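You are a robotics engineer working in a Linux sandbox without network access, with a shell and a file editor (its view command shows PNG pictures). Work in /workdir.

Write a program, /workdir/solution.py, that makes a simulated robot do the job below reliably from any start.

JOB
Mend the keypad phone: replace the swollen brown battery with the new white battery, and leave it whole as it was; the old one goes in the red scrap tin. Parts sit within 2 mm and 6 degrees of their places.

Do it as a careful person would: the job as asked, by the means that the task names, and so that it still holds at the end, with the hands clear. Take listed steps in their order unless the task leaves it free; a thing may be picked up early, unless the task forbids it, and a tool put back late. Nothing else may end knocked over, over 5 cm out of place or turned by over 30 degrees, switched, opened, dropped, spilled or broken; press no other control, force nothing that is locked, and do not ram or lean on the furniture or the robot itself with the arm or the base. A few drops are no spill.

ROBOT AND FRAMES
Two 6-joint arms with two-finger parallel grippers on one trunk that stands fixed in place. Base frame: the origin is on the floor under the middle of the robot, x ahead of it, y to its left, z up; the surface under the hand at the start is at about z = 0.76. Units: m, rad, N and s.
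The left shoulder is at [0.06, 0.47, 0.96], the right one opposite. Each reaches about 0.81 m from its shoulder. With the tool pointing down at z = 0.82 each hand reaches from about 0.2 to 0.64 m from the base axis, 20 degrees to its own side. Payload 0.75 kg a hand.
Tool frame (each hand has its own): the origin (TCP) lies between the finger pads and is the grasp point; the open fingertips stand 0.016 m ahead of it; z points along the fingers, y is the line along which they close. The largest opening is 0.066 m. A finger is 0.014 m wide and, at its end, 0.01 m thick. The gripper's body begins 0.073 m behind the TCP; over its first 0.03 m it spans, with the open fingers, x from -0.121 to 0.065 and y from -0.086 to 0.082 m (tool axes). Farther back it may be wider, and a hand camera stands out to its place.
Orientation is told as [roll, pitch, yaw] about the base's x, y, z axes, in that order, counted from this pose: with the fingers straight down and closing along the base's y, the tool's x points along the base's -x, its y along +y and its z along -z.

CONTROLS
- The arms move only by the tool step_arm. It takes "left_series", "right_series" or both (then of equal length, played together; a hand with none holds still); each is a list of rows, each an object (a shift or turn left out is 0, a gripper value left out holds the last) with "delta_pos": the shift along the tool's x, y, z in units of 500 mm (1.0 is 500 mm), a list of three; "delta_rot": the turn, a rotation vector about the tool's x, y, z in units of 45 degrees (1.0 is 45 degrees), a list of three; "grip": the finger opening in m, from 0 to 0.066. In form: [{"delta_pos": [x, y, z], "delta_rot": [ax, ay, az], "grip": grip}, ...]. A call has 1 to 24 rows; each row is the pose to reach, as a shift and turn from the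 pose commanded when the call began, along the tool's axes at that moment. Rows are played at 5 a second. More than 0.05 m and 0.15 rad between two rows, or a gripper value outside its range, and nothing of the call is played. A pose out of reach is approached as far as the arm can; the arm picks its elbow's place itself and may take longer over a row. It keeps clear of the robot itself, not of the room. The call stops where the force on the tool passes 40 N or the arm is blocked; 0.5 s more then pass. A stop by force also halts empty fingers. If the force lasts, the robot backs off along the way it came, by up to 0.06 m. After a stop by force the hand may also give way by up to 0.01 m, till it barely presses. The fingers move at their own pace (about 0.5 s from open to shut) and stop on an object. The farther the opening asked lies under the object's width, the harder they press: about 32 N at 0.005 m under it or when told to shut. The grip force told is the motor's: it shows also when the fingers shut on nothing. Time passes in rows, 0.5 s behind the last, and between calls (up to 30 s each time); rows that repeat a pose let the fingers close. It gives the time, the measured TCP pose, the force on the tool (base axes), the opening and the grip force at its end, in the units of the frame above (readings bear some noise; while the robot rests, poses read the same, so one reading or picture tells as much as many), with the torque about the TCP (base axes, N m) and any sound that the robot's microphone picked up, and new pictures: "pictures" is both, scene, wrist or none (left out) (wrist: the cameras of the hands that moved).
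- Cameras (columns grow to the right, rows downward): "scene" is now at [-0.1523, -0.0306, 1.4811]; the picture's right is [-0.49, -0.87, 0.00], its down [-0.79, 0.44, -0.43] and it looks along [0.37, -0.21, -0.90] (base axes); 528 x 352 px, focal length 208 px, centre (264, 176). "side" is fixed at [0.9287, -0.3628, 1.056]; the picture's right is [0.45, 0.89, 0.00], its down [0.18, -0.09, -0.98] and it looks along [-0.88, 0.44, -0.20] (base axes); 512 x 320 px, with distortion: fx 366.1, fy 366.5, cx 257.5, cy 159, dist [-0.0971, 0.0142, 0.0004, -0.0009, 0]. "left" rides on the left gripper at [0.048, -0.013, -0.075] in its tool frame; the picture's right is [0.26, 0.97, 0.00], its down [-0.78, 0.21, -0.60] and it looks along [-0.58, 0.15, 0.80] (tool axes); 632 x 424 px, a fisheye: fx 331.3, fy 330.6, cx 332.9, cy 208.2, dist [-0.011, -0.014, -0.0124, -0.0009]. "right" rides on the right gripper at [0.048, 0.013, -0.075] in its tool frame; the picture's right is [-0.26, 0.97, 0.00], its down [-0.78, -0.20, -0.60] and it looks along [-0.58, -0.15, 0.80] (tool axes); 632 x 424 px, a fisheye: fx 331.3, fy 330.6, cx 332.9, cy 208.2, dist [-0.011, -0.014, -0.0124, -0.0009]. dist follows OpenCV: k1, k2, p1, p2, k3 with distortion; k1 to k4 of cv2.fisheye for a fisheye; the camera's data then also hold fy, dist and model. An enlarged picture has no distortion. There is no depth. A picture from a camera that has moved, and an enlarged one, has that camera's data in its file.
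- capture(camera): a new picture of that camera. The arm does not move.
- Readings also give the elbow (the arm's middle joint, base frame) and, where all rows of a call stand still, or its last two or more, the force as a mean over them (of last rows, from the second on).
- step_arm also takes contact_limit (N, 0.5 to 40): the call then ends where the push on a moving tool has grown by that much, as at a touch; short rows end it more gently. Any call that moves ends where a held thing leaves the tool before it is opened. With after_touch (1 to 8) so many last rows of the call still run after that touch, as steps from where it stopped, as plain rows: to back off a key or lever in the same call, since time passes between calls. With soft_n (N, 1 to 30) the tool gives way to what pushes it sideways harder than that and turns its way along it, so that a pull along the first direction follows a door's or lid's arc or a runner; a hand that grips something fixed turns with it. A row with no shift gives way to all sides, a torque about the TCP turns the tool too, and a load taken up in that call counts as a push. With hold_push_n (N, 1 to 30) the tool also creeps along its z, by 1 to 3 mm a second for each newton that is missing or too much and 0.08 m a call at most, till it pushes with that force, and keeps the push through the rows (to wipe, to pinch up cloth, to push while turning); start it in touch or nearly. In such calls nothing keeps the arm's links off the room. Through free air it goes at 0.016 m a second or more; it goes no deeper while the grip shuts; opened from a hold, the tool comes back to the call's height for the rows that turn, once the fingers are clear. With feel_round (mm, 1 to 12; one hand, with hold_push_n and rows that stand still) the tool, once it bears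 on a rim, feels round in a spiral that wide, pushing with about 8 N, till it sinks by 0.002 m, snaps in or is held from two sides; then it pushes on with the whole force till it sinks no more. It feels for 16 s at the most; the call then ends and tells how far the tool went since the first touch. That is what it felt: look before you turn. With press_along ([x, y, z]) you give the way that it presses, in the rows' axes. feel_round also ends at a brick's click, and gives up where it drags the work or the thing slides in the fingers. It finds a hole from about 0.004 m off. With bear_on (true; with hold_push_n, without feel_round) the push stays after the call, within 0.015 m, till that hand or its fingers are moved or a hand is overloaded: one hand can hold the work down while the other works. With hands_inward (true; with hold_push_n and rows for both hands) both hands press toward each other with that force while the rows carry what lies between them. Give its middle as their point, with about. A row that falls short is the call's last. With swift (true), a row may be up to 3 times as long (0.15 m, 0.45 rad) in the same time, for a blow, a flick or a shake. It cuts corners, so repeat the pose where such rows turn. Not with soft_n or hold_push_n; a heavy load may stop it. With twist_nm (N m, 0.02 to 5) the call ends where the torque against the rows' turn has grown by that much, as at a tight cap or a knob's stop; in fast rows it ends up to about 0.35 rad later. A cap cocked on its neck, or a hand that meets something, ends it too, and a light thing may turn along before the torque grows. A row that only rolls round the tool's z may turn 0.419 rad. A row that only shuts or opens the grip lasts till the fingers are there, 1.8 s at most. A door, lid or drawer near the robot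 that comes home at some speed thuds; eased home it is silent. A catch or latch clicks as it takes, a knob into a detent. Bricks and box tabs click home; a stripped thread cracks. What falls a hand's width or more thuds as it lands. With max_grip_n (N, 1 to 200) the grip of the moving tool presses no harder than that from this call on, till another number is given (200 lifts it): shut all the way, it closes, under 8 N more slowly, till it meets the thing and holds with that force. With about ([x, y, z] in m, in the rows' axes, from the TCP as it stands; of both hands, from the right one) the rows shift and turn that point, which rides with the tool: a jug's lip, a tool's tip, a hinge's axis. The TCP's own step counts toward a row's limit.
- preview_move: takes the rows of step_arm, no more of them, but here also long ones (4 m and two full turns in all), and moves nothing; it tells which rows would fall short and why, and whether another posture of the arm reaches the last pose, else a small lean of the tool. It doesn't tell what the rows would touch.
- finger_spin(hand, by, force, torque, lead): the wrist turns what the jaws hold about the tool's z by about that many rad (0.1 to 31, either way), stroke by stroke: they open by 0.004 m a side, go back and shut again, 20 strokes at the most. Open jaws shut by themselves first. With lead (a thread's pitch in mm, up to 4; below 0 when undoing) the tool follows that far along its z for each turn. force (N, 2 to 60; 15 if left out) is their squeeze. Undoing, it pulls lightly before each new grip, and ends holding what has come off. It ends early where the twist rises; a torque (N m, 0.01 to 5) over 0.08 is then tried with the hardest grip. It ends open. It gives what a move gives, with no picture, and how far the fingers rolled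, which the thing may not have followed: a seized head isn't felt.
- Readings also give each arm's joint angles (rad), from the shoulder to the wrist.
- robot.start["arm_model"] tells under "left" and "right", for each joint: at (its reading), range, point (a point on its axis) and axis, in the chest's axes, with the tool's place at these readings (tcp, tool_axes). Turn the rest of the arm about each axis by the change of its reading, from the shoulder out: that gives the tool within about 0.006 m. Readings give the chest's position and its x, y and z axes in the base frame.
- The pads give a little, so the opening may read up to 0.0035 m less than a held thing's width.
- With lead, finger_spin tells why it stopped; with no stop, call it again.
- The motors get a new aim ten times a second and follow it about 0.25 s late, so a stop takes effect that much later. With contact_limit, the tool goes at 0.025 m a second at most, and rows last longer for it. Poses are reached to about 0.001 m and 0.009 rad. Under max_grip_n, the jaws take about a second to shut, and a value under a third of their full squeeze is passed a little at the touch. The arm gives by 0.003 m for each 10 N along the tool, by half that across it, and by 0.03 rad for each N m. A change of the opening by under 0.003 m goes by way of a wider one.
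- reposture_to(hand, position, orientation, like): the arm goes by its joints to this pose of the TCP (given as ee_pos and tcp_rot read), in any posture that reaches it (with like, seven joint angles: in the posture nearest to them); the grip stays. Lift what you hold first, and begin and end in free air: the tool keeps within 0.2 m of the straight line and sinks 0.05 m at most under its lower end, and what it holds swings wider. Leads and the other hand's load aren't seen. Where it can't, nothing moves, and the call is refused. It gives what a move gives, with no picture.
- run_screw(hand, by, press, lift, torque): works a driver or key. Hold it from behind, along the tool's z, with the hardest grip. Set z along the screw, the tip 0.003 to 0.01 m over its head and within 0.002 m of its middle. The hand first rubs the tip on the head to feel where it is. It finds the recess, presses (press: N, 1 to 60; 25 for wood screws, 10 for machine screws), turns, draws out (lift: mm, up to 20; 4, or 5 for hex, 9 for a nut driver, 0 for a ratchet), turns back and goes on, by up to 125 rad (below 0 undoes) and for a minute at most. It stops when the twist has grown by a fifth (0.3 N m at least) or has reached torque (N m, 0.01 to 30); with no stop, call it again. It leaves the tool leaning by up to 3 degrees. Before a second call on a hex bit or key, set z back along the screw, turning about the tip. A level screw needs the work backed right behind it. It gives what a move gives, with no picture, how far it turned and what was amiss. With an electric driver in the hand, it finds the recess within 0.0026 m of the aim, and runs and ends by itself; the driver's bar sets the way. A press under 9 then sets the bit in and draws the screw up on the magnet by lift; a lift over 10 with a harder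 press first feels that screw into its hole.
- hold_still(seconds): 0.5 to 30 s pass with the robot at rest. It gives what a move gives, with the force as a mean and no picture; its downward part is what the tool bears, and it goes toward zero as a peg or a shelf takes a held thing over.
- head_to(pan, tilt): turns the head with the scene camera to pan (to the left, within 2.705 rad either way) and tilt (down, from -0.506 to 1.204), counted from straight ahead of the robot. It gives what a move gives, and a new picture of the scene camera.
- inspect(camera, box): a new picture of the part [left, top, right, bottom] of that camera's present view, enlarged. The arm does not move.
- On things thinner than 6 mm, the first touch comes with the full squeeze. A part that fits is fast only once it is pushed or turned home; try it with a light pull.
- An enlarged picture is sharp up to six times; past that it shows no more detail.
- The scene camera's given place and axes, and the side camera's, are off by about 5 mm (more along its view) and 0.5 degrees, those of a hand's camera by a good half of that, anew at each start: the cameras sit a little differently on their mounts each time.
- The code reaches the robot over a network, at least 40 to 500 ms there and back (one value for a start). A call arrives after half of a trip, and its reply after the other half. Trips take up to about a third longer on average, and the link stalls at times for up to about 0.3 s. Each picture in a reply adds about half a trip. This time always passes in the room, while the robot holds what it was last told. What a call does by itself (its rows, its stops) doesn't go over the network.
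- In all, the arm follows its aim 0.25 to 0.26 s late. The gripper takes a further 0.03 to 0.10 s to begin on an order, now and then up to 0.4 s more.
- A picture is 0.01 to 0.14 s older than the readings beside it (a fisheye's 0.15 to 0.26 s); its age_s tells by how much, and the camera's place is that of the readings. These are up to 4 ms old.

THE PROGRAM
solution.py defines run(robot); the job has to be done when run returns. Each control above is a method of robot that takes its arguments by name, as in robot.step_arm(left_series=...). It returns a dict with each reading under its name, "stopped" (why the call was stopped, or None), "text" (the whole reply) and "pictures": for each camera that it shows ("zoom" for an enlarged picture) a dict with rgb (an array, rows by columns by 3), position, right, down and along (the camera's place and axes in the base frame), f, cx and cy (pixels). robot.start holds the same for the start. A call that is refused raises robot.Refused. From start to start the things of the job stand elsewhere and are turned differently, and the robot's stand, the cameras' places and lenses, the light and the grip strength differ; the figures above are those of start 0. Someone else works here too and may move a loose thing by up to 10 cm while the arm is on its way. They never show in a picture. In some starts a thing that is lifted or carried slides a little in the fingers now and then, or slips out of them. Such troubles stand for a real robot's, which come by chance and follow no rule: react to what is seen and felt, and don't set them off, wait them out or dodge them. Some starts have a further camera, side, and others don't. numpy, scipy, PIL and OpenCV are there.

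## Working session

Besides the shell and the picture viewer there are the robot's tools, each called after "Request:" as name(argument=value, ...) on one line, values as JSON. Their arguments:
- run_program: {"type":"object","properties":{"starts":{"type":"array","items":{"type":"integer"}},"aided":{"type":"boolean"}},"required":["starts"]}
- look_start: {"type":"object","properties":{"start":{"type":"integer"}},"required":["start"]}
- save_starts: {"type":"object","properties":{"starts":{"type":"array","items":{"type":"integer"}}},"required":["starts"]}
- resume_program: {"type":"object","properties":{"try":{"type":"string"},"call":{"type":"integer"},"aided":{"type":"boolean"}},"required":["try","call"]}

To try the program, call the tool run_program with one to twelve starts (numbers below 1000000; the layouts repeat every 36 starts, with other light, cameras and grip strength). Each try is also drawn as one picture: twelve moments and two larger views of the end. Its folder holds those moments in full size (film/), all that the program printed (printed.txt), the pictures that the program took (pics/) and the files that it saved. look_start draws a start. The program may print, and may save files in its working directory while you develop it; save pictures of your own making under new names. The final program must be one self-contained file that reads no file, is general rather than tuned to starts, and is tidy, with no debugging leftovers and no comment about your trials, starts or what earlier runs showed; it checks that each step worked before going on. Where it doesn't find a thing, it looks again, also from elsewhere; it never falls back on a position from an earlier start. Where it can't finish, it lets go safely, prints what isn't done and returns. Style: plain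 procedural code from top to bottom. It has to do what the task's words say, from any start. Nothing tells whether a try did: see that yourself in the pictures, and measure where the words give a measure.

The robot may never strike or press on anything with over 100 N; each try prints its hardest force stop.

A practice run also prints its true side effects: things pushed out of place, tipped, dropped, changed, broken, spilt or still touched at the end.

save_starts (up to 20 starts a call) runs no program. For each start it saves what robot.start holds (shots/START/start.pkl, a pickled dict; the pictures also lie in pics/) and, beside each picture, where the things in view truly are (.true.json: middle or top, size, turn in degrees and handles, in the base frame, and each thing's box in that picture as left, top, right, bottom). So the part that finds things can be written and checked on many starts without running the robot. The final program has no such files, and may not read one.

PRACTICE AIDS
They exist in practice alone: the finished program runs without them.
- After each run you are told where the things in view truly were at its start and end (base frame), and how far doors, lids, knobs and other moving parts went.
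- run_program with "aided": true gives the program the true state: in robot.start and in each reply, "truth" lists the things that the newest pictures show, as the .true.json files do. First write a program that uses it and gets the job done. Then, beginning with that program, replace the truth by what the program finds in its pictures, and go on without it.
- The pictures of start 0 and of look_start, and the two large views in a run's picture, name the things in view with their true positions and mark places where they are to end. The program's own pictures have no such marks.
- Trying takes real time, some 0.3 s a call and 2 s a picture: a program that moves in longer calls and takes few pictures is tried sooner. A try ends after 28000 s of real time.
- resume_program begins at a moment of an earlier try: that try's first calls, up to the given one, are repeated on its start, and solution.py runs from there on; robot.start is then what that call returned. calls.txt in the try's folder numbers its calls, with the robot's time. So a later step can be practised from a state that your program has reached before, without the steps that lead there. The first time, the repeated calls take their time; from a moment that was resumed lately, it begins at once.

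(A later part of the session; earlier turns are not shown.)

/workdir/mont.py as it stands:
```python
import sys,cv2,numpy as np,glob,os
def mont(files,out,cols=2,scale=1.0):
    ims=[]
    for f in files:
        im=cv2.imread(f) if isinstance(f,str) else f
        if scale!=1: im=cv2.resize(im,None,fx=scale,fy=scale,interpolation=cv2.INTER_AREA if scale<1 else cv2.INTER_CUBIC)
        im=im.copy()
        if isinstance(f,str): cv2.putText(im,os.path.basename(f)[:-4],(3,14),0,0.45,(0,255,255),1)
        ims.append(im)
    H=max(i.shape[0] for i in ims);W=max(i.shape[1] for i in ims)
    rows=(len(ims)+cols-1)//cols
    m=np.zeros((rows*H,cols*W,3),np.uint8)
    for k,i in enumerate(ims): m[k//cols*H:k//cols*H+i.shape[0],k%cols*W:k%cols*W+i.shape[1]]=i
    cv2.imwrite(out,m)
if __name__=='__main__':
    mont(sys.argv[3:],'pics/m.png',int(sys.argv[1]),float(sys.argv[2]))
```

```bash
cd /workdir; cat a_see.py
```

```text
# ---------------------------------------------------------------- pictures

def pixels(pic, P):
    """Where points, given in the camera's frame, lie in its picture."""
    x, y, z = P[..., 0], P[..., 1], P[..., 2]
    if pic.get('model') == 'fisheye':
        r = np.hypot(x, y) + 1e-12
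        t = np.arctan2(r, z)
        g = t * np.polyval([*pic['dist'][::-1], 1], t * t) / r
    else:
        g = 1 / np.maximum(z, 1e-4)
    return np.stack([pic['cx'] + pic['f'] * x * g, pic['cy'] + pic.get('fy', pic['f']) * y * g], -1)


def sample(img, uv):
    uv = uv.astype(np.float32)
    return cv2.remap(img, uv[..., 0], uv[..., 1], cv2.INTER_LINEAR, borderMode=cv2.BORDER_REPLICATE)


def coloured(pic):
    r, g, b = cv2.split(cv2.GaussianBlur(pic['rgb'].astype(np.float32), (0, 0), 0.8) + 12)
    light = r + g + b
    return dict(pic, colours=np.dstack([light / np.median(light), (g - r) / (g + r), (g - b) / (g + b)]))


def zoom(robot, camera, lens, P):
    """An enlarged picture that holds the points P, given in the camera's frame."""
    uv = pixels(lens, P)
    size = lens['rgb'].shape[1::-1]
    lo = np.clip(uv.min(0), 0, np.subtract(size, 40))
    hi = np.clip(uv.max(0), lo + 40, size)
    return coloured(robot.inspect(camera=camera, box=[int(v) for v in (*lo, *hi)])['pictures']['zoom'])


def unhidden(pic, bodies):
    """A mask of what these convex bodies, given in the camera's frame, leave free."""
    free = np.ones(pic['rgb'].shape[:2], np.float32)
    for P in bodies:
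        cv2.fillConvexPoly(free, cv2.convexHull(np.clip(pixels(pic, P), -2e4, 2e4).astype(np.int32)), 0)
    free[:3], free[-3:], free[:, :3], free[:, -3:] = 0, 0, 0, 0
    return free


def without(pic, thing, T, margin):
    """The picture with a thing at T masked out."""
    return dict(pic, free=pic['free'] * unhidden(pic, [apply(inv(pic['place']) @ T, corners(thing, margin))]))


def hand_picture(robot, hand, P):
    """The hand camera's picture of the points P, with the fingers masked out."""
    place = hand['pose'] @ hand['eye']
    pic = zoom(robot, hand['name'], robot.start['pictures'][hand['name']], apply(inv(place), P))
    y = hand['opening'] / 2
    finger = np.array([[side * x, y + out, z] for side in (-1, 1) for x, z, outs in
                       ((0.0062, 0.001, (-0.001, 0.003)), (0.02, -0.045, (-0.001, 0.025))) for out in outs])
    fingers = [apply(inv(hand['eye']), TIP_IN_VIEW + finger * [1, side, 1]) for side in (-1, 1)]
    return dict(pic, place=place, free=unhidden(pic, fingers))


def scene_picture(robot, T, length, width):
    """The scene camera's picture of the table around T."""
    lens = robot.head_to(pan=0, tilt=0.95)['pictures']['scene']
    part = np.array([[T[0, 3] + x * length, T[1, 3] + y * width, TABLE] for x in (-0.5, 0.5) for y in (-0.5, 0.5)])
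    pic = zoom(robot, 'scene', lens, apply(inv(camera_pose(lens)), part))
    return dict(pic, place=camera_pose(pic), free=unhidden(pic, []))


# ---------------------------------------------------------------- matching a thing's looks

def overhead(pic, plane, reach, cell):
    """The picture's colours on a square of the plane, less the bare table's, and where the picture shows it."""
    s = np.arange(-round(reach / cell), round(reach / cell) + 1) * cell
    x, y = np.meshgrid(s, s)
    uv = pixels(pic, apply(inv(pic['place']) @ plane, np.dstack([x, y, 0 * x])))
    blur = 0.4 * np.linalg.norm(np.diff(uv[len(s) // 2, len(s) // 2:][:2], axis=0))
    C = sample(cv2.GaussianBlur(pic['colours'], (0, 0), np.clip(blur, 0.3, 8)), uv)
    C[..., 0] = np.log(C[..., 0])
    shown = sample(pic['free'], uv) > 0.99
    brown = shown & (C[..., 1] < -0.045) & (C[..., 1] > -0.22)
    C -= np.median(C[brown], 0) if brown.sum() > 50 else np.float32(WOOD)
    return C * shown[..., None], shown


def bare(C):
    return (np.abs(C[..., 1]) < 0.045) & (np.abs(C[..., 2]) < 0.06)


def hues(C):
    red, green = C[..., 1] < -0.11, C[..., 1] > 0.2
    return np.select([red, green & (C[..., 2] < -0.08 - 0.1 * C[..., 1]), green & (C[..., 2] > 0.07), green],
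                     [REDDISH, BLUISH, GREENISH, TEALISH], DULL)


def evened(colours):
    """Scales colours so that faint differences count beside strong ones."""
    return (np.arcsinh(np.multiply(colours, [1, 20, 15])) * [3, 1, 1]).astype(np.float32)


def drawing(thing, slant, cell):
    """The thing on the bare table, with the sides that show at this slant, and the drawing's first corner."""
    P = corners(thing, 0.007)
    P = P[:, :2] - P[:, 2:] * slant
    x, y = np.meshgrid(*(np.arange(lo, hi, cell) for lo, hi in zip(P.min(0), P.max(0))))
    img = np.zeros(x.shape + (3,), np.float32)
    for x0, x1, y0, y1, top, bottom, colour in thing['looks']:
        for depth in np.linspace(bottom, top, (bottom - top + 7) // 4):
            u, v = x * 1000 - depth * slant[0], y * 1000 - depth * slant[1]
            inside = np.array([np.minimum(u - x0, x1 - u), np.minimum(v - y0, y1 - v)]) / cell / 1000
            shaded = np.subtract(colour, [0.45 if depth > top else 0, 0, 0])
            img += np.clip(inside + 0.5, 0, 1).prod(0)[..., None] * (evened(shaded) - img)
    return img - img.mean((0, 1)), P.min(0)


def likeness(img, squared, shown, D):
    """How well the drawing D matches the shown part of an image at each place, from about -1 to 1."""
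    match = cv2.matchTemplate(img, D, cv2.TM_CCORR)
    sums, squares, area = (cv2.boxFilter(v, -1, D.shape[1::-1], anchor=(0, 0), normalize=False)
                           [:match.shape[0], :match.shape[1]] for v in (img, squared, shown + 1e-3))
    drawn = np.dstack([cv2.matchTemplate(shown, v, cv2.TM_CCORR) for v in (*cv2.split(D), (D * D).sum(2))])
    spread = squares + drawn[..., 3] - ((sums ** 2).sum(2) + (drawn[..., :3] ** 2).sum(2)) / area
    return 2.1 * (match - (sums * drawn[..., :3]).sum(2) / area) / (spread + 0.1 * (D * D).sum())


def search(pic, thing, guess, reach, yaws, cell):
    """The score and pose of the best match of the thing's drawing, near the guess and in its plane."""
    C, shown = overhead(pic, guess, reach + np.linalg.norm(corners(thing, 0.015), axis=1).max(), cell)
    C = evened(C) * cv2.blur(np.isin(hues(C), thing['hues']).astype(np.float32), (3, 3))[..., None]
    layers = [C, (C * C).sum(2), shown.astype(np.float32)]
    n, best = len(C) // 2, (-1, guess)
    for yaw in yaws:
        plane = guess @ level(yaw)
        eye = (inv(plane) @ pic['place'])[:3, 3]
        D, corner = drawing(thing, np.clip(eye[:2] / eye[2], -1.5, 1.5), cell)
        turned = cv2.getRotationMatrix2D((n, n), np.degrees(yaw), 1)
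        score = likeness(*(cv2.warpAffine(layer, turned, C.shape[:2]) for layer in layers), D)
        x, y = np.meshgrid(*((np.arange(m) - n) * cell - c for m, c in zip(score.shape[::-1], corner)))
        k = np.argmax(np.where(np.hypot(x, y) <= reach, score, -1))
        if score.flat[k] > best[0]:
            best = (score.flat[k], plane @ frame([x.flat[k], y.flat[k], 0]))
    return best


def has_mark(pic, thing, T):
    """Whether the thing's tint shows at T. It tells the batteries apart, and the phone from its loose parts."""
    if 'mark' not in thing:
        return True
    x, tint, least = thing['mark']
    return np.median(overhead(pic, T @ frame([x, 0, 0]), 0.1, 0.002)[0][45:56, 45:56] @ tint) > least


def spy(pic, thing, guess, reach):
    """The score and pose of the thing's best match near the guess, turned any way. It passes over a like thing."""
    for _ in range(2):
        T = search(pic, thing, guess, reach, np.radians(np.arange(0, 360, 15)), 0.003)[1]
        halves = [search(pic, thing, T, 0.008, half + np.radians(np.arange(-9, 10, 3)), 0.001) for half in (0, np.pi)]
        for score, found in sorted(halves, key=lambda match: -match[0]):
            if has_mark(pic, thing, found):
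                log('   spy', model_name(thing), reach, float(score), mm(found)[[0, 1, 5]])  #D
                return score * thing.get('weight', 1) * pic.get('weight', 1), found
        log('   spy', model_name(thing), reach, 'passes over', float(score), mm(found)[[0, 1, 5]])  #D
        pic = without(pic, thing, T, 0.004)
    return 0, guess


# ---------------------------------------------------------------- fitting a thing's edges

def across(pic, T, E):
    """The edge points in the picture, with the ways along and across their edges."""
    uv = pixels(pic, apply(T, E[:, :3]))
    t = pixels(pic, apply(T, E[:, :3] + 1e-4 * E[:, 3:6])) - uv
    t /= np.linalg.norm(t, axis=1, keepdims=True) + 1e-12
    return uv, t, t[:, ::-1] * [1, -1]


def edge_steps(pic, T, E, reach):
    """For each edge point: the best fitting colour step within reach across it, that way, and the step's strength."""
    uv, t, n = across(pic, T, E)
    s = np.arange(-reach - 1, reach + 1.01, 0.5)
    line = uv[:, None] + s[None, :, None] * n[:, None]
    profile = sum(sample(pic['colours'], line + a * t[:, None]) for a in (-3, -1.5, 0, 1.5, 3)) / 5
    g = ((profile[:, 4:] - profile[:, :-4]) * E[:, None, 6:]).sum(2)
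    s = s[2:-2]
    k = np.clip(np.argmax(g * np.exp(-0.5 * (s / reach) ** 2), 1), 1, len(s) - 2)
    a, b, c = (g[np.arange(len(k)), k + i] for i in (-1, 0, 1))
    d = s[k] + 0.5 * np.clip(0.5 * (a - c) / np.minimum(a - 2 * b + c, -1e-6), -1, 1)
    return uv + d[:, None] * n, n, b


def best_shifts(pic, edges, guess, reach, depth=0):
    """The three distinct shifts of the guess, in its own axes, that lay its edges best on the picture's."""
    T = inv(pic['place']) @ guess
    E = edges(inv(T)[:3, 3])
    steps = [np.arange(-round(r / 0.0006), round(r / 0.0006) + 1) * 0.0006 for r in (reach, reach, depth)]
    shifts = np.stack(np.meshgrid(*steps), -1).reshape(-1, 3)
    n = 3 * across(pic, T, E)[2]
    uv = pixels(pic, apply(T, E[None, :, :3] + shifts[:, None]))
    step = ((sample(pic['colours'], uv + n) - sample(pic['colours'], uv - n)) * E[:, 6:]).sum(2)
    score, best = (np.clip(step, -0.25, 0.25) * sample(pic['free'], uv)).sum(1), []
    for _ in range(3):
        best.append(shifts[score.argmax()])
        score[np.linalg.norm(shifts - best[-1], axis=1) < 0.002] = -np.inf
    return best


def fit(pic, edges, guess, doubt, shift=(0, 0, 0), reaches=(10, 6, 4, 3, 2)):
    """A pose refined by the edges and held near the guess by the doubt (m, rad), and the share of edges that agree."""
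    start, sigma = inv(pic['place']) @ guess, np.repeat(doubt, 3)
    x = np.r_[shift, 0, 0, 0] / sigma

    def posed(x):
        return start @ frame(x[:3] * sigma[:3], turn(x[3:] * sigma[3:]))

    def misses(x):
        return ((pixels(pic, apply(posed(x), E[:, :3])) - found) * n).sum(1)

    for reach in reaches:
        E = edges(inv(posed(x))[:3, 3])
        E = E[sample(pic['free'], pixels(pic, apply(posed(x), E[None, :, :3])))[0] > 0.99]
        if len(E) < 12:
            return guess, 0
        found, n, strength = edge_steps(pic, posed(x), E, reach)
        sure = np.clip(strength / 0.06, 0, 1)
        for _ in range(4):
            r = misses(x)
            J = np.stack([(misses(x + 1e-3 * e) - r) / 1e-3 for e in np.eye(6)], 1)
            w = sure ** 2 / ((reach / 4) ** 2 + r ** 2) / 4
            x = x - np.linalg.solve(J.T @ (J * w[:, None]) + np.eye(6), J.T @ (w * r) + x)
    agrees, lengthwise = (np.abs(misses(x)) < 1) & (sure > 0.4), np.abs(E[:, 3]) > 0.7
    each_way = [agrees[way].mean() + 0.2 for way in (lengthwise, ~lengthwise) if way.sum() > 7]
    return pic['place'] @ posed(x), min([agrees.sum() / max(len(E), 60)] + each_way)


def track(pic, edges, guess, doubt):
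    """The pose and share of edges that are known to within some mm."""
    best = (guess, 0)
    for shift in best_shifts(pic, edges, guess, 0.0045):
        found = fit(pic, edges, guess, doubt, shift)
        if found[1] > best[1] + 0.03:
            best = found
        if best[1] >= 0.93:
            break
    seen(pic, edges, guess, *best)  #D
    return best


def identify(pic, thing, guess, reach, halves=(0,)):
    """Likewise for a thing that is only roughly known and may lie aslant. It fits from starts around its matches."""
    best, rng = (guess, 0), np.random.default_rng(0)
    matches = [search(pic, thing, guess, reach, half + np.radians(np.arange(-15, 16, 3)), 0.001) for half in halves]
    starts = [T for score, T in sorted(matches, key=lambda match: -match[0]) if score > 0.25]
    for k in range(16 * len(starts)):
        start, scatter = best[0] if k % 4 == 3 else starts[k % 4 % len(starts)], float(k > 1)
        start = start @ frame(rng.normal(0, 0.002 * scatter, 3), turn(rng.normal(0, 0.12 * scatter, 3) * [1, 1, 0.1]))
        found = fit(pic, thing['edges'], start, (0.01, 0.1), reaches=(30, 20, 12, 8, 5, 3, 2)[k // 4 % 3:])
        if found[1] > best[1] + 0.03:
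            best = found
        if best[1] >= 0.93:
            break
    seen(pic, thing['edges'], guess, *best)  #D
    return best


def second_guess(pic, thing, best, guess, reach, halves=(0,)):
    """Where the best fit so far is bad, seeks the thing around a guess, and takes what fits clearly better."""
    found = identify(pic, thing, guess, reach, halves) if best[1] < 0.82 else best
    return found if 1 - found[1] < 0.45 * (1 - best[1]) else best


def follow(pic, thing, guess, doubt, reach):
    return second_guess(pic, thing, track(pic, thing['edges'], guess, doubt), guess, reach)


def slants(pic, thing, T):
    """The planes in which a part that shows at T may lie instead: on the tin's rim, or leaning any way."""
    ray = pic['place'][:3, 3] - T[:3, 3]
    low, high = (frame(T[:3, 3] + ray * (on_table(thing, T)[2, 3] + up - T[2, 3]) / ray[2]) for up in (0.011, 0.028))
    return [high] + [low @ frame(R=turn(0.5 * axis)) for axis in level(YAWS[::2])[:, :3, 0]]


def make_out(pic, thing, guess):
    """The pose and share of a thing at first sight. A part may lie otherwise than guessed, or be the other battery."""
    if thing['name'] in ('phone', 'tin'):
        return identify(pic, thing, guess, 0.035)
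    T = spy(pic, thing, guess, 0.04)[1]
    best = identify(pic, thing, T, 0.012, (0, np.pi))
    if best[1] < 0.82:
        matches = [spy(pic, thing, plane, 0.02) for plane in slants(pic, thing, T)]
        for _, T in sorted(matches, key=lambda match: -match[0])[:2]:
            best = second_guess(pic, thing, best, T, 0.008, (0, np.pi))
    T, share = best
    return turned_like(T, guess) if thing is COVER else T, share * has_mark(pic, thing, T)
```

```bash
cd /workdir; cat a_find.py
```

```text
# ---------------------------------------------------------------- looking with a hand

def find_camera(robot, hand):
    """Finds where the hand's camera really sits, from its view of the open fingertips, till it has had a clear one."""
    if hand['sighted'] > 0.9:
        return
    ends = []
    for side in (-1, 1):
        a, b = (TIP_IN_VIEW * 1000 + [x, side * (hand['opening'] * 500 - 0.1), 0] for x in (5, -5))
        c = a + [0, side * 1.7, 0]
        pairs = (c + [2.4, side * 5.1, -12], c), (a, b), (b, b + [-5.4, side * 1.45, -15])
        ends += [pair[::side] for pair in pairs]
    E = lines(ends, GREYER - BRIGHT, 1.0)
    pic = hand_picture(robot, hand, apply(hand['pose'], E[:, :3] * [2, 1.25, 1]))
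    pic['free'] = unhidden(pic, [])
    shift = best_shifts(pic, lambda eye: E, hand['pose'], 0.007, 0.007)[0]
    tool, share = fit(pic, lambda eye: E, hand['pose'], (0.003, 0.002), shift)
    log('eye', hand['name'], mm(inv(hand['pose']) @ tool), share)  #D
    if share > hand['sighted']:
        hand['eye'], hand['sighted'] = inv(tool) @ pic['place'], share


def span(thing, hold):
    """The width of a thing between the fingers."""
    x0, x1, y, _ = thing['box']
    return x1 - x0 if abs(hold[0, 1]) > 0.7 else 2 * y


def has_hold(hand, thing):
    return abs(hand['opening'] + 0.001 - span(thing, hand['hold'])) < 0.0035


def peer(robot, hand, P=np.zeros((0, 3))):
    """The hand's picture of the points P. It also notes how the load sits in the fingers, and masks the load out."""
    if not hand['load']:
        return hand_picture(robot, hand, P)
    thing, T = hand['load'], hand['pose'] @ hand['held']
    pic = hand_picture(robot, hand, np.vstack([P, apply(T, corners(thing, 0.006))]))
    found, share = follow(pic, thing, T, (0.003, 0.03), 0.012)
    if share < 0.45 or not has_hold(hand, thing):
        raise Setback(f"the {thing['name']} does not sit in the fingers as it should")
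    hand['held'] = inv(hand['pose']) @ found
    if not near(hand['held'], inv(hand['hold']), 0.02, 0.22):
        raise Setback(f"the {thing['name']} has slid too far in the fingers")
    return without(pic, thing, found, 0.0006)


def look(robot, hand, thing, guess, rough=False):
    """The thing's pose as the hand's camera sees it."""
    pic = peer(robot, hand, apply(guess, corners(thing, 0.03 if rough else 0.008)))
    T, share = make_out(pic, thing, guess) if rough else follow(pic, thing, guess, (0.0015, 0.008), 0.025)
    if share < (0.62 if rough else 0.5):
        SOUGHT.append((thing['name'], guess))
        raise Setback(f"the {thing['name']} is not where it was")
    PLACES[thing['name']] = T
    return T


def sits(robot, hand, phone, body, part, place, slack):
    """Whether a part has its place on the phone, each told by its edges. The hand goes where it sees the head, too."""
    hold = hand['hold']
    move(robot, hand, phone @ frame([0.03 if hold[0, 0] > 0 else 0, 0, HOVER]) @ hold, 0.012, WIDE)
    pic = peer(robot, hand, apply(phone, corners(WHOLE, 0.008)))
    phone, share = track(pic, body, phone, (0.0015, 0.008))
    found, part_share = track(pic, part, phone @ place, (0.0015, 0.03))
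    log('   sits', mm(inv(phone @ place) @ found), share, part_share)  #D
    return share > 0.55 and part_share > 0.7 and near(found, phone @ place, slack, 30 * slack)


# ---------------------------------------------------------------- finding things on the bench

def park(robot, hand):
    """Draws the hand back and takes it out of the scene camera's view."""
    if hand['parked']:
        return
    rest = frame([0.30, 0.36 * hand['side'], TABLE + 0.22], DOWN)
    back = (TABLE + 0.08 - hand['pose'][2, 3]) / -hand['pose'][2, 2]
    if back > 0.005:
        move(robot, hand, hand['pose'] @ frame([0, 0, -back]), 0.015)
    move(robot, hand, rest, 0.04, WIDE)
    note(robot.reposture_to(hand=hand['name'], position=rest[:3, 3].tolist(), orientation=[0, 0, 0],
                            like=np.insert(joints_for(hand, rest), 2, 0).tolist()))
    hand.update(aim=between(rest, hand['pose'], 0.5), parked=True)
    find_camera(robot, hand)


def pictures(robot, view, T):
    """The view of the bench and, as more are asked for, a closer one around T and each hand's, which count less."""
    yield view
    yield scene_picture(robot, T, 0.34, 0.4)
    for hand in HANDS.values():
        half = np.array([[x, y * hand['side'], 0] for x in (-0.2, 0.2) for y in (-0.08, 0.3)])
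        move(robot, hand, frame([0.27, 0.1 * hand['side'], TABLE + 0.27], DOWN), 0.04)
        pic = hand_picture(robot, hand, apply(BENCH, half))
        park(robot, hand)
        yield dict(pic, weight=0.85)


def find(robot, view, forms, sure):
    """Which of its forms a thing has, and its pose on the table. In doubt it looks again, also from elsewhere,
    and then favours the place where a hand saw it last and shuns those where one has sought it in vain."""
    name, matches = forms[0]['name'], []
    last = PLACES.get(name, BENCH)
    for pic in pictures(robot, view, last):
        for T, reach in [(last, 0.055), (BENCH, 0.28)] + [(last, 0.13)] * (pic is not view):
            matches += [(*spy(pic, form, on_table(form, T), reach), form) for form in forms]
        score, T, form = max(matches, key=lambda match: match[0])
        if score > sure:
            return form, T
    matches = [(score + 0.15 * (name in PLACES and near(T, on_table(form, last), 0.06)), T, form)
               for score, T, form in matches]
    matches = [(score - 0.08 * sum(sought == name and near(T, place, 0.035) for sought, place in SOUGHT), T, form)
               for score, T, form in matches if score > 0.75 * sure]
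    if not matches:
        raise Setback(f'the {name} is not to be seen')
    _, T, form = max(matches, key=lambda match: match[0])
    return form, T


def survey(robot):
    """The view of the whole bench. It also finds the tin."""
    view = scene_picture(robot, BENCH, 0.46, 0.64)
    VIEWS.append((len(LOG) - 1, dict(PLACES)))  #D
    PLACES['tin'] = find(robot, view, [TIN], 0.4)[1]
    return view


def find_part(robot, view, thing):
    """The pose of the cover or of a battery. Near where a hand saw it last, it is taken to be turned as it was then."""
    T = find(robot, view, [thing], 0.7)[1]
    last = PLACES.get(thing['name'], T)
    return frame(T[:3, 3], last[:3, :3]) if near(T, last, 0.06) else turned_like(T, last)


def is_scrapped(view):
    """Whether the old battery's beige, a third of its face or more, shows inside the tin's rim."""
    C = overhead(view, PLACES['tin'], 0.1, 0.002)[0][31:70, 24:77]
    return np.sum((hues(C) == DULL) & (C[..., 2] > 0)) > 150


def find_in_bay(battery, phone):
    """A battery that the scene shows over the bay, loose unless it lies in it, and its pose as a hand saw it turned."""
    T = phone @ BAY
    last = PLACES.get(battery['name'], T)
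    if near(T, last, 0.045):
        T = frame(T[:3, 3], last[:3, :3])
    return dict(battery, loose=not near(T, phone @ BAY, 0.005, 0.3)), T
```

```bash
cd /workdir; cat a_plan.py; cat mk.sh mke.sh mkf.sh; cat e35.py; ls *.py | tr '\n' ' '
```

```text
# ---------------------------------------------------------------- room and reach

def hand_balls(T, opening):
    """The hand at a pose, or at each of many, as balls (x, y, z, radius), the fingers' fourteen first."""
    y = opening / 2
    finger = [(0, y + 0.003, 0.009, 0.007), (0.003, y + 0.006, 0, 0.009), (0.002, y + 0.011, -0.014, 0.015)]
    finger += [(x, y + 0.016, z, 0.016) for x in (-0.014, 0.015) for z in (-0.034, -0.052)]
    body = [(0, y, -0.085, 0.023) for y in np.linspace(-0.064, 0.064, 7)]
    body += [(-0.028, 0, -0.092, 0.02), (0.025, 0, -0.092, 0.02)]
    for y in (-0.013, 0.013):
        body += [(0.048, y, -0.082, 0.015), (-0.103, y, -0.111, 0.021), (-0.08, y, -0.121, 0.021),
                 (-0.055, y, -0.122, 0.021)]
    wrist = [(-0.008, 0, -0.115, 0.04), (-0.008, 0, -0.15, 0.04), (0, 0, -0.195, 0.038)]
    B = np.vstack([finger, np.multiply(finger, [1, -1, 1, 1]), body, wrist])
    return np.insert(apply(T, B[:, :3]), 3, B[:, 3], axis=-1)


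def arm_balls(hand, T, opening):
    elbow, wrist = forward(hand, joints_for(hand, T))[2][2:4]
    return np.vstack([hand_balls(T, opening), np.linspace([*elbow, 0.036], [*wrist, 0.036], 7)])


def clearance(A, B):
    return (np.linalg.norm(A[:, None, :3] - B[:, :3], axis=2) - A[:, None, 3] - B[:, 3]).min()


def lack(value, ample, least):
    """A cost: zero for an ample value, rising to one at the least that will do, and unfit below that."""
    short = np.maximum(0, (ample - value) / (ample - least))
    return short ** 2 + UNFIT * (short > 1)


def strain(hand, T, opening):
    """How ill a pose, or each of many, suits the arm: by its joints and its room to the table, tin and trunk."""
    q, B = joints_for(hand, T), hand_balls(T, opening)
    P, radius = B[..., :3], B[..., 3]
    in_tin = apply(inv(PLACES['tin']), P)
    outside = np.abs(in_tin[..., :2]) - TIN['box'][1:3] + 0.0015
    to_wall = np.linalg.norm(np.maximum(outside, 0), axis=-1) + np.minimum(outside.max(-1), 0)
    to_trunk = np.linalg.norm(np.maximum(P[..., ::2] - [0.17, 0.83], 0), axis=-1)
    return (lack(q[..., 2], 1.2, 0.55) + lack(q[..., 4], 0.6, 0.3) + lack(leeway(hand, q), 0.3, 0.1)
            + lack((P[..., 2] - radius)[..., 14:].min(-1) - TABLE, 0.055, 0.035)
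            + lack((np.hypot(to_wall, np.maximum(in_tin[..., 2], 0)) - radius).min(-1), 0.012, -0.012)
            + lack((to_trunk - radius).min(-1), 0.04, 0.005))


def hold_strain(hand, thing, T, hold):
    opening = span(thing, hold) + SLACK
    return np.maximum(strain(hand, T @ hold, opening), strain(hand, raised(T @ hold, HOVER), opening))


def carry_strain(hand, thing, T, goals, hold):
    """The strain at each goal and on the level way there from T, on which no joint may go the long way round."""
    way = [level(heading(T) + u * swing(T, goals), T[:3, 3] + u * (goals[..., :3, 3] - T[:3, 3]))
           for u in np.linspace(0, 1, 4)]
    way = raised(np.array(way), 0.04) @ hold
    stride = np.abs(np.diff(joints_for(hand, way), axis=0)).max((0, -1))
    midway = strain(hand, way[1:3], span(thing, hold)).max(0)
    return np.maximum(hold_strain(hand, thing, goals, hold), midway) + lack(-stride, -0.5, -2)


def failures(hand, hold):
    """The cost of trying once more what has gone wrong."""
    return 0.05 * len(hand['failed']) + 0.12 * sum(near(hold, other, 0.012, 0.2) for other in hand['failed']) ** 2


def cells(P):
    """Where points lie in the bench's overhead picture."""
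    return np.clip(np.round((P[..., :2] - BENCH[:2, 3] + 0.3) / 0.003), 0, 200).astype(np.int32)


def at(chart, P):
    """What a chart of the bench holds at these points."""
    c = cells(P)
    return chart[c[..., 1], c[..., 0]]


def room_on_bench(view, thing, T, margin, is_free):
    """A chart of the distance to the nearest thing, with the place of a thing at T counted as free or as taken."""
    C, shown = overhead(view, BENCH, 0.3, 0.003)
    free = (shown & bare(C)).astype(np.uint8)
    if T is not None:
        cv2.fillConvexPoly(free, cv2.convexHull(cells(apply(T, corners(thing, margin)))), int(is_free))
    return cv2.distanceTransform(free, cv2.DIST_L2, 3) * 0.003


def free_spots(view, thing, T):
    """Poses for a thing that now lies at T, on bare table with room for the fingers, and the cost of each."""
    if thing['name'] == 'phone':
        room = room_on_bench(view, thing, T, 0.012, True)
    else:
        room = room_on_bench(view, WHOLE, PLACES.get('home'), 0.004, False)
    grid = np.meshgrid(np.arange(0.275, 0.56, 0.015), np.arange(-0.21, 0.22, 0.015), YAWS)
    x, y, yaw = (v.ravel() for v in grid)
    spots = level(heading(T) + yaw, np.c_[x, y, 0 * x + TABLE + thing['box'][3]])
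    fingers = [[thing['grips'][0], side * (thing['box'][2] + 0.012), 0] for side in (-1, 1)]
    cost = lack(at(room, apply(spots, np.vstack([footprint(thing), fingers]))).min(1), 0.03, 0.008)
    cost = cost + 2 * np.hypot(x - T[0, 3], y - T[1, 3]) + 0.1 * (1 - np.cos(yaw))
    best = np.argsort(cost)[:4000]
    return spots[best], cost[best]


# ---------------------------------------------------------------- plans

def tips_at(p, R):
    """The tool's pose with the fingertips at p, turned by R from straight down."""
    return frame(p, R @ DOWN) @ frame(-TIP)


def touching(p, R):
    """Likewise, with the lowest corner of the shut fingertips at p."""
    return tips_at(p, R) @ frame(np.tanh(10 * (R @ DOWN)[2]) * [0.007, 0.005, 0])


def holds(thing):
    """The ways to hold a thing by its sides, as the tool's poses in its frame, each after its cost."""
    ways = []
    for k, x in enumerate(thing['grips']):
        for flip in (0, np.pi):
            for pitch in (-0.6, -0.45, -0.3, -0.15, 0, 0.15, 0.3, 0.45):
                cost = 2 * k + pitch ** 2
                if flip:
                    cost += 0.15
                elif thing is COVER:
                    cost += lack(pitch, 0.1, -0.2)  # the camera has to see the phone's head past the cover
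                tips = [x, 0, 0.007 * abs(np.sin(pitch)) - thing['depth']]
                ways.append((cost, tips_at(tips, turn([0, 0, flip]) @ turn([0, pitch, 0]))))
    return ways


def ways_to_hold(thing, poses):
    """The hands and holds that suit a thing at one of these poses, the best first, each after its cost."""
    ways = [(cost + failures(hand, hold) + hold_strain(hand, thing, poses, hold).min(), hand, hold)
            for hand in HANDS.values() for cost, hold in holds(thing)]
    return sorted((way for way in ways if way[0] < UNFIT), key=lambda way: way[0])


def best_way(thing, T):
    ways = ways_to_hold(thing, T)
    if not ways:
        raise Setback('no hand reaches there')
    return ways[0][1:]


def ways_to_take(view, thing, T, anywhere):
    """The ways to hold a thing at T, by the fingers' room beside its middle or, if anywhere will do, near its ends."""
    C = overhead(view, raised(BENCH, T[2, 3] - TABLE), 0.3, 0.003)[0]
    taken = ~bare(C) & (cv2.blur((hues(C) == BLUISH) * 1.0, (3, 3)) < 0.1)  # the blue rest is low enough
    length = thing['box'][1] - thing['box'][0]
    sites = [(0, np.eye(4))]
    if anywhere:
        sites += [(0.6, frame([u * length, 0, 0])) for u in (-0.3, 0.3)]
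    if anywhere and length + SLACK < WIDE:
        sites.append((0.6, level(np.pi / 2)))
    ways = []
    for extra, site in sites:
        finger = np.array([[thing['grips'][0] + x, span(thing, site) / 2 + y, 0]
                           for x in (-0.006, 0, 0.006) for y in (0.008, 0.012, 0.016)])
        extra += 2.5 * max(at(taken, apply(T @ site, finger * [1, side, 1])).mean() for side in (-1, 1))
        ways += [(cost + extra + failures(hand, site @ hold) - failures(hand, hold), hand, site @ hold)
                 for cost, hand, hold in ways_to_hold(thing, T @ site)]
    return sorted(ways, key=lambda way: way[0])


def plan_opening(phones, costs):
    """The cost, the best of these poses of the phone, a hand and hold for its cover, a hand and pose for its head."""
    leans = np.array([touching(ON_HEAD, turn(lean * np.array([-np.sin(way), np.cos(way), 0])) @ turn([0, 0, way + yaw]))
                      for way in np.radians(np.arange(-90, 91, 15))
                      for lean in np.radians([12, 24, 36]) for yaw in np.radians([-45, 0, 45])])
    pinning = {name: np.array([0.5 * strain(hand, phones @ lean, 0) + failures(hand, lean) for lean in leans])
               for name, hand in HANDS.items()}
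    plans = [(UNFIT,)]
    for cost, hold in holds(COVER):
        swept = np.vstack([hand_balls(raised(hold, u * HOVER), span(COVER, hold) + SLACK) for u in (0, 0.5, 1)])
        crowding = lack(np.array([clearance(swept, hand_balls(lean, 0)) for lean in leans]), 0.035, 0.015)
        for worker, holder in ((HANDS['left'], HANDS['right']), (HANDS['right'], HANDS['left'])):
            working = costs + cost + failures(worker, hold) + hold_strain(worker, COVER, phones, hold)
            total = working + pinning[holder['name']] + crowding[:, None]
            j, k = np.unravel_index(total.argmin(), total.shape)
            worker_balls = arm_balls(worker, raised(phones[k] @ hold, 0.02), WIDE)
            if clearance(worker_balls, arm_balls(holder, phones[k] @ leans[j], 0)) > 0.012:
                plans.append((total.min(), phones[k], worker, hold, holder, leans[j]))
    return min(plans, key=lambda plan: plan[0])


def plan_shift(view, phone):
    """The cost, and a hand, hold and spot to move the phone to where both hands can work on it."""
    spots, costs = free_spots(view, WHOLE, phone)
    plans = [(UNFIT,)]
    for cost, hand, hold in ways_to_hold(WHOLE, phone)[:3]:
        moving = costs + 0.5 * (cost + carry_strain(hand, WHOLE, phone, spots, hold))
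        easy = np.argsort(moving + 4 * np.abs(spots[:, 1, 3]))[:400]
        total, *plan = plan_opening(spots[easy], moving[easy])
        if plan:
            plans.append((total, hand, hold, plan[0]))
    return min(plans, key=lambda plan: plan[0])


def plan_stop(view, thing, T, ways, goals):
    """The cost, and a hand, hold and free spot to lay a thing down so that it can be taken from there to a goal."""
    spots, costs = free_spots(view, thing, T)
    onward = np.full(len(spots), 5.0)
    for cost, hand, hold in ways_to_hold(thing, goals)[:4]:
        goal = goals[hold_strain(hand, thing, goals, hold).argmin()]
        onward = np.minimum(onward, cost + carry_strain(hand, thing, goal, spots, hold))
    plans = [(UNFIT / 2, None, None, None)]
    for cost, hand, hold in ways[:6]:
        total = cost + costs + onward + 0.5 * carry_strain(hand, thing, T, spots, hold)
        plans.append((total.min(), hand, hold, spots[total.argmin()]))
    return min(plans, key=lambda plan: plan[0])


def plan_carry(view, thing, T, goals, direct=True):
    """A hand and hold to take a thing, a spot to lay it down, and its goal: None where it must stop at the spot."""
    by_spot, *stop = plan_stop(view, thing, T, ways_to_take(view, thing, T, thing['loose']), goals)
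    ways = ways_to_take(view, thing, T, False) if direct else []
    costs = np.array([cost + carry_strain(hand, thing, T, goals, hold) for cost, hand, hold in ways])
    log('   plan', thing['name'], 'stop', by_spot, *[stop[0]['name'], hd(stop[1]), mm(stop[2])[[0, 1, 5]]] if stop[0] else [], *[f"direct {costs.min():.2f} {w[1]['name']} {hd(w[2])}" for w in ways[costs.min(1).argmin():][:1]] if ways else [])  #D
    if ways and costs.min() < by_spot + 0.4:
        j, k = np.unravel_index(costs.argmin(), costs.shape)
        _, hand, hold = ways[j]
        spot = plan_stop(view, thing, goals[k], [ways[j]], goals)[3]
        return hand, hold, T if spot is None else spot, goals[k]
    if not stop[0]:
        raise Setback(f"the {thing['name']} is out of reach")
    return *stop, None


def plan_drag(view, thing, T):
    """A hand, hold and goal to slide a thing a little way over bare table."""
    hand, hold = best_way(thing, T)
    room = room_on_bench(view, thing, T, 0.004, True)
    shifts = 0.05 * level(YAWS)[:, :3, 0]
    goals = np.array([frame(shift) @ on_table(thing, T) for shift in shifts])
    swept = np.hstack([apply(goals, footprint(thing)) - u * shifts[:, None] for u in (0, 0.4)])
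    costs = 10 * np.exp(-at(room, swept) / 0.008).mean(1) + hold_strain(hand, thing, goals, hold)
    return hand, hold, goals[costs.argmin()]
#!/bin/sh
cd /workdir; cat a_arm.py a_things.py a_see.py a_find.py a_plan.py a_do.py dev.py > solution.py; python3 -m py_compile solution.py
#!/bin/sh
cd /workdir; cat a_arm.py a_things.py a_see.py a_find.py a_plan.py a_do.py dev.py rs.py $1 > solution.py; python3 -m py_compile solution.py
#!/bin/sh
# final build: no logging
cd /workdir; cat a_arm.py a_things.py a_see.py a_find.py a_plan.py a_do.py | grep -v '#D$' > final.py; python3 -m py_compile final.py
# practice only: goes on from the moment of a drop in an earlier try
CASES=[('049_start88',110,1),('049_start87',68,1),('049_start91',116,1),('048_start77',87,1),('048_start50',236,3),('049_start84',117,1)]
def run(robot):
    global set_up, STEPS
    def when(folder,call,k): return abs(robot.start['clock']+1.4-float([l for l in open('/workdir/runs/%s/calls.txt'%folder) if l.startswith('%d '%call)][0].split()[1]))
    folder,call,k=min(CASES,key=lambda c:when(*c))
    rec,old,S=restore(robot,folder,call)
    for h in HANDS.values():
        if not h['parked']: h['aim']=h['pose']
    set_up=lambda r:None; STEPS=STEPS[k:k+1]
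    try: job(rec)
    finally: dump()
a_arm.py a_do.py a_find.py a_plan.py a_see.py a_things.py c1.py c2.py c3.py core.py d1.py d2.py d3.py d4.py d5.py dev.py e20.py e21.py e22.py e23.py e24.py e30.py e31.py e32.py e33.py e34.py e35.py e36.py ed.py ev.py final.py j1.py j2.py j3.py j4.py j5.py j6.py jm.py ld.py lg.py lw.py mont.py ms1.py o1.py p1.py p2.py p3.py p4.py plan1.py pp.py q1.py q2.py q3.py q4.py q5.py q6.py q7.py q8.py q9.py rs.py solution.py st.py sub.py sv.py t1.py t2.py t3.py t4.py t5.py t6.py tab.py unused.py v1.py v2.py v3.py v4.py v5.py v6.py v7.py v8.py v9.py vis.py vm.py 
```

```bash
cd /workdir; ls runs/059_start337/pics | grep png | sed -n 50,85p | tr '\n' ' '; P=runs/059_start337/pics; python3 mont.py 3 0.8 $P/150_zoom.png $P/153_zoom.png $P/155_zoom.png $P/157_zoom.png $P/159_zoom.png $P/161_zoom.png $P/172_zoom.png $P/182_zoom.png $P/202_zoom.png; cat dev.py; cat rs.py
```

```text
1040_zoom.png 1043_zoom.png 1045_zoom.png 1050_zoom.png 1053_zoom.png 1055_zoom.png 1060_zoom.png 1064_scene.png 1065_zoom.png 1067_zoom.png 1069_zoom.png 106_zoom.png 1072_zoom.png 1074_zoom.png 1079_zoom.png 1082_zoom.png 1084_zoom.png 1089_zoom.png 108_zoom.png 1092_zoom.png 1094_zoom.png 1099_zoom.png 1103_scene.png 1104_zoom.png 1106_zoom.png 1108_zoom.png 1111_zoom.png 1113_zoom.png 1118_zoom.png 1123_zoom.png 1125_zoom.png 1127_zoom.png 1129_zoom.png 1131_zoom.png 1134_zoom.png 116_zoom.png 

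import pickle, atexit
np.set_printoptions(suppress=True, linewidth=200, precision=2)
LOG=[]; SEEN=[]; VIEWS=[]; MOVES=[]
OUT=open('out.txt','a') if 'NOOUT' not in globals() else None
def log(*a): print(*[round(float(v),3) if isinstance(v,(float,np.floating)) else v for v in a],file=OUT,flush=True)
def pack(pic): return dict({k:v for k,v in pic.items() if k not in('colours','free','rgb')},png=cv2.imencode('.png',pic['rgb'])[1])
def unpack(pic): return dict(pic,rgb=cv2.imdecode(pic['png'],1))
class Rec:
    def __init__(s,robot): s.r=robot; s.start=robot.start; s.Refused=robot.Refused; LOG.append(('start',{},robot.start,{})); s.truth={t['name']:t for t in robot.start.get('truth',[])}
    def __getattr__(s,n):
        f=getattr(s.r,n)
        def g(**k):
            c={h:{a:(b['name'] if a=='load' and b else b) for a,b in v.items()} for h,v in HANDS.items()}
            o=f(**k); LOG.append((n,k,dict(o,pictures={a:pack(b) for a,b in o.get('pictures',{}).items() if k.get('camera')=='scene' or n=='head_to'}),c))
            s.truth.update({t['name']:t for t in o.get('truth',[])})
            x=extra(o)
            if x and n not in('inspect','capture','head_to'): log('   call',len(LOG)-1,n,x[:250])
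            if k.get('camera')=='scene':
                for t in o.get('truth',[]):
                    if t['name'] in('black keypad phone','teal battery cover','new white battery','swollen brown battery','red scrap tin'): log('      truth',t['name'],t['centre'],(t['yaw']+270)%360-180,t['tilt'])
            return o
        return g
KEEP=('clock','left_','right_','chest','head pan','left joints allow','right joints allow')
def extra(r): return ' | '.join(l for l in r['text'].split('\n') if not l.startswith(KEEP))
def true_frame(robot,name,z):
    t=robot.truth[name]; return frame([*t['centre'][:2],z],turn([0,0,np.radians(t['yaw']+90)]))
def mm(T): return np.r_[T[:3,3]*1000,np.degrees(turn_of(T[:3,:3]))]
def tip_in(hand,T): return mm(inv(T)@hand['pose']@frame(TIP,DOWN))
def draw(pic,edges,T,k=1,im=None):
    if im is None: im=cv2.resize(pic['rgb'],None,fx=k,fy=k,interpolation=cv2.INTER_CUBIC)
    L=inv(pic['place'])@T; E=edges(inv(L)[:3,3]); u=pixels(pic,apply(L,E[:,:3])); uv=(u+0.5)*k-0.5
    f,n,s=edge_steps(pic,L,E,2); ok=(np.abs(((u-f)*n).sum(1))<1)&(s>0.024); fr=sample(pic['free'],u[None])[0]>0.99
    for p,o,v in zip(uv,ok,fr):
        if np.abs(p).max()<5000: cv2.circle(im,(int(round(p[0]*16)),int(round(p[1]*16))),22,((0,255,0) if o else (255,0,0)) if v else (0,0,255),-1,cv2.LINE_AA,4)
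    return im
def model_name(thing): return next((k for k in('COVER','NEW','OLD','TIN','EMPTY','WITH_OLD','WITH_NEW','WHOLE') if globals()[k] is thing),'other')
def seen(pic,edges,guess,T,share):
    if OUT is None: return
    name={'cover_edges':'COVER','battery_edges':'BATT','tin_edges':'TIN','empty_edges':'EMPTY','loaded_edges':'LOADED','whole_edges':'WHOLE'}.get(edges.__name__,edges.__name__)
    n=len(SEEN); SEEN.append(dict(pic=pack(pic),free=np.packbits(pic['free']>0.5),name=name,guess=guess,T=T,share=share,call=len(LOG)-1))
    log('   seen',n,'call',len(LOG)-1,name,float(share),'d',mm(inv(guess)@T))
    cv2.imwrite('seen%03d.jpg'%n,draw(pic,edges,T)[...,::-1],[1,88])
def dump():
    pickle.dump(LOG,open('log.pkl','wb')); pickle.dump(SEEN,open('seen.pkl','wb')); pickle.dump(VIEWS,open('views.pkl','wb')); pickle.dump(MOVES,open('moves.pkl','wb'))
def hd(hold):
    R=hold[:3,:3]@DOWN; f=R[1,1]<0; x=apply(hold,TIP[None])[0,0]; return '%s%+.2f'%('E' if abs(R[1,1])<0.5 else 'F' if f else 'n',np.arcsin(-R[2,0]))+('' if abs(x)<1e-4 else '@%.0f'%(1000*x))
if 'run' in globals():
    job=run
    def run(robot):
        try: job(Rec(robot))
        finally: dump()

def restore(robot,folder,call):
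    """state as it was after `call` in that run"""
    old=pickle.load(open('/workdir/runs/%s/log.pkl'%folder,'rb'))
    rec=Rec(robot); rec.start=old[0][2]; set_up(rec)
    things={t['name']:t for t in (NEW,OLD,COVER,WHOLE)}
    for h,v in old[call+1][3].items(): HANDS[h].update(v,load=things.get(v['load']))
    note(robot.start)
    S=[s for s in pickle.load(open('/workdir/runs/%s/seen.pkl'%folder,'rb'))]
    for c,P in pickle.load(open('/workdir/runs/%s/views.pkl'%folder,'rb')):
        if c<=call+8: PLACES.update(P)
    return rec,old,S
def tru(robot,*names): return ' '.join('%s %s y%.0f t%.0f'%(n[:6],np.array(t['centre'])*1000,t['yaw'],t['tilt']) for n in names for k,t in robot.truth.items() if n in k and 'centre' in t)[ WARN:0@0.031] global loadsave.cpp:275 findDecoder imread_('runs/059_start337/pics/150_zoom.png'): can't open/read file: check file path/integrity
Traceback (most recent call last):
  File "/workdir/mont.py", line 16, in <module>
    mont(sys.argv[3:],'pics/m.png',int(sys.argv[1]),float(sys.argv[2]))
    ~~~~^^^^^^^^^^^^^^^^^^^^^^^^^^^^^^^^^^^^^^^^^^^^^^^^^^^^^^^^^^^^^^^
  File "/workdir/mont.py", line 6, in mont
    if scale!=1: im=cv2.resize(im,None,fx=scale,fy=scale,interpolation=cv2.INTER_AREA if scale<1 else cv2.INTER_CUBIC)
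                    ~~~~~~~~~~^^^^^^^^^^^^^^^^^^^^^^^^^^^^^^^^^^^^^^^^^^^^^^^^^^^^^^^^^^^^^^^^^^^^^^^^^^^^^^^^^^^^^^^^
cv2.error: OpenCV(4.12.0) /io/opencv/modules/imgproc/src/resize.cpp:4208: error: (-215:Assertion failed) !ssize.empty() in function 'resize'
```

View /workdir/pics/m.png

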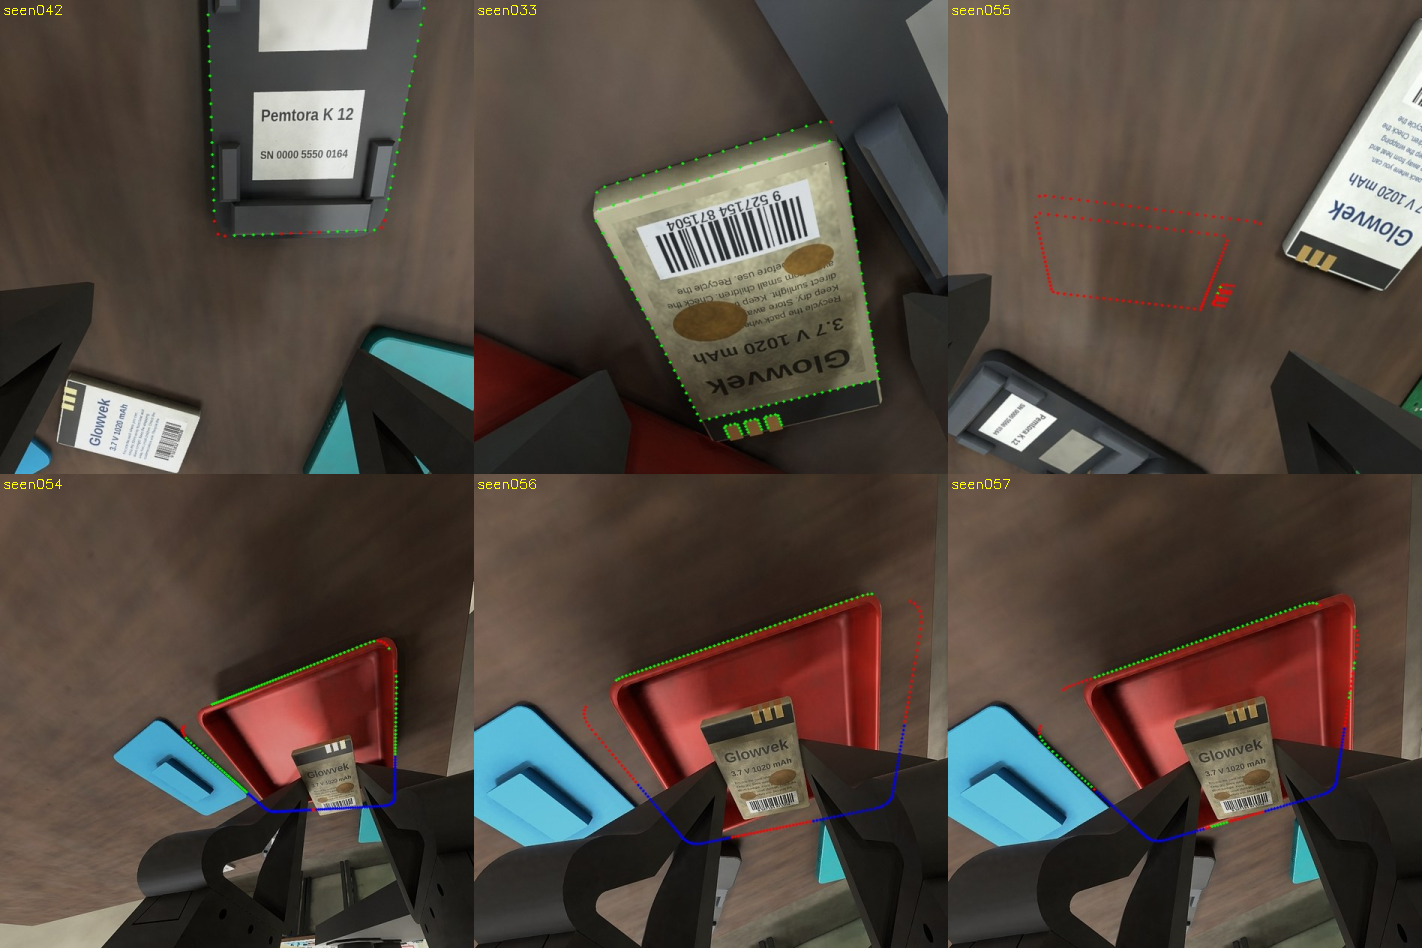

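```bash
cd /workdir; P=runs/059_start337/pics; ls $P | grep png | sort -n | sed -n 50,100p | tr '\n' ' '; echo; cat $P/172_zoom.json 2>/dev/null | head -c 600
```

```text
137_zoom.png 139_zoom.png 141_zoom.png 144_zoom.png 146_zoom.png 152_scene.png 153_zoom.png 155_zoom.png 156_zoom.png 159_zoom.png 163_zoom.png 164_scene.png 165_zoom.png 168_zoom.png 170_zoom.png 172_zoom.png 174_zoom.png 176_zoom.png 180_zoom.png 182_zoom.png 184_zoom.png 186_zoom.png 188_zoom.png 194_scene.png 195_zoom.png 197_zoom.png 198_zoom.png 201_zoom.png 204_zoom.png 206_zoom.png 211_zoom.png 215_zoom.png 217_zoom.png 222_zoom.png 225_zoom.png 227_zoom.png 233_zoom.png 237_zoom.png 239_zoom.png 241_zoom.png 243_zoom.png 250_scene.png 251_zoom.png 253_zoom.png 254_zoom.png 256_zoom.png 260_zoom.png 262_zoom.png 267_zoom.png 270_zoom.png 272_zoom.png 
{"position": [0.3435, 0.1302, 0.8785], "right": [-0.9989, 0.0458, -0.0155], "down": [0.031, 0.8524, 0.5221], "along": [0.0371, 0.521, -0.8527], "f": 676.8, "cx": 308.6, "cy": 522.7, "age_s": 0.243}
```

```bash
cd /workdir; P=runs/059_start337/pics; python3 mont.py 4 0.58 $P/170_zoom.png $P/176_zoom.png $P/180_zoom.png $P/182_zoom.png $P/184_zoom.png $P/186_zoom.png $P/188_zoom.png $P/198_zoom.png $P/201_zoom.png $P/211_zoom.png $P/222_zoom.png $P/233_zoom.png
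```

```text
(no output)
```

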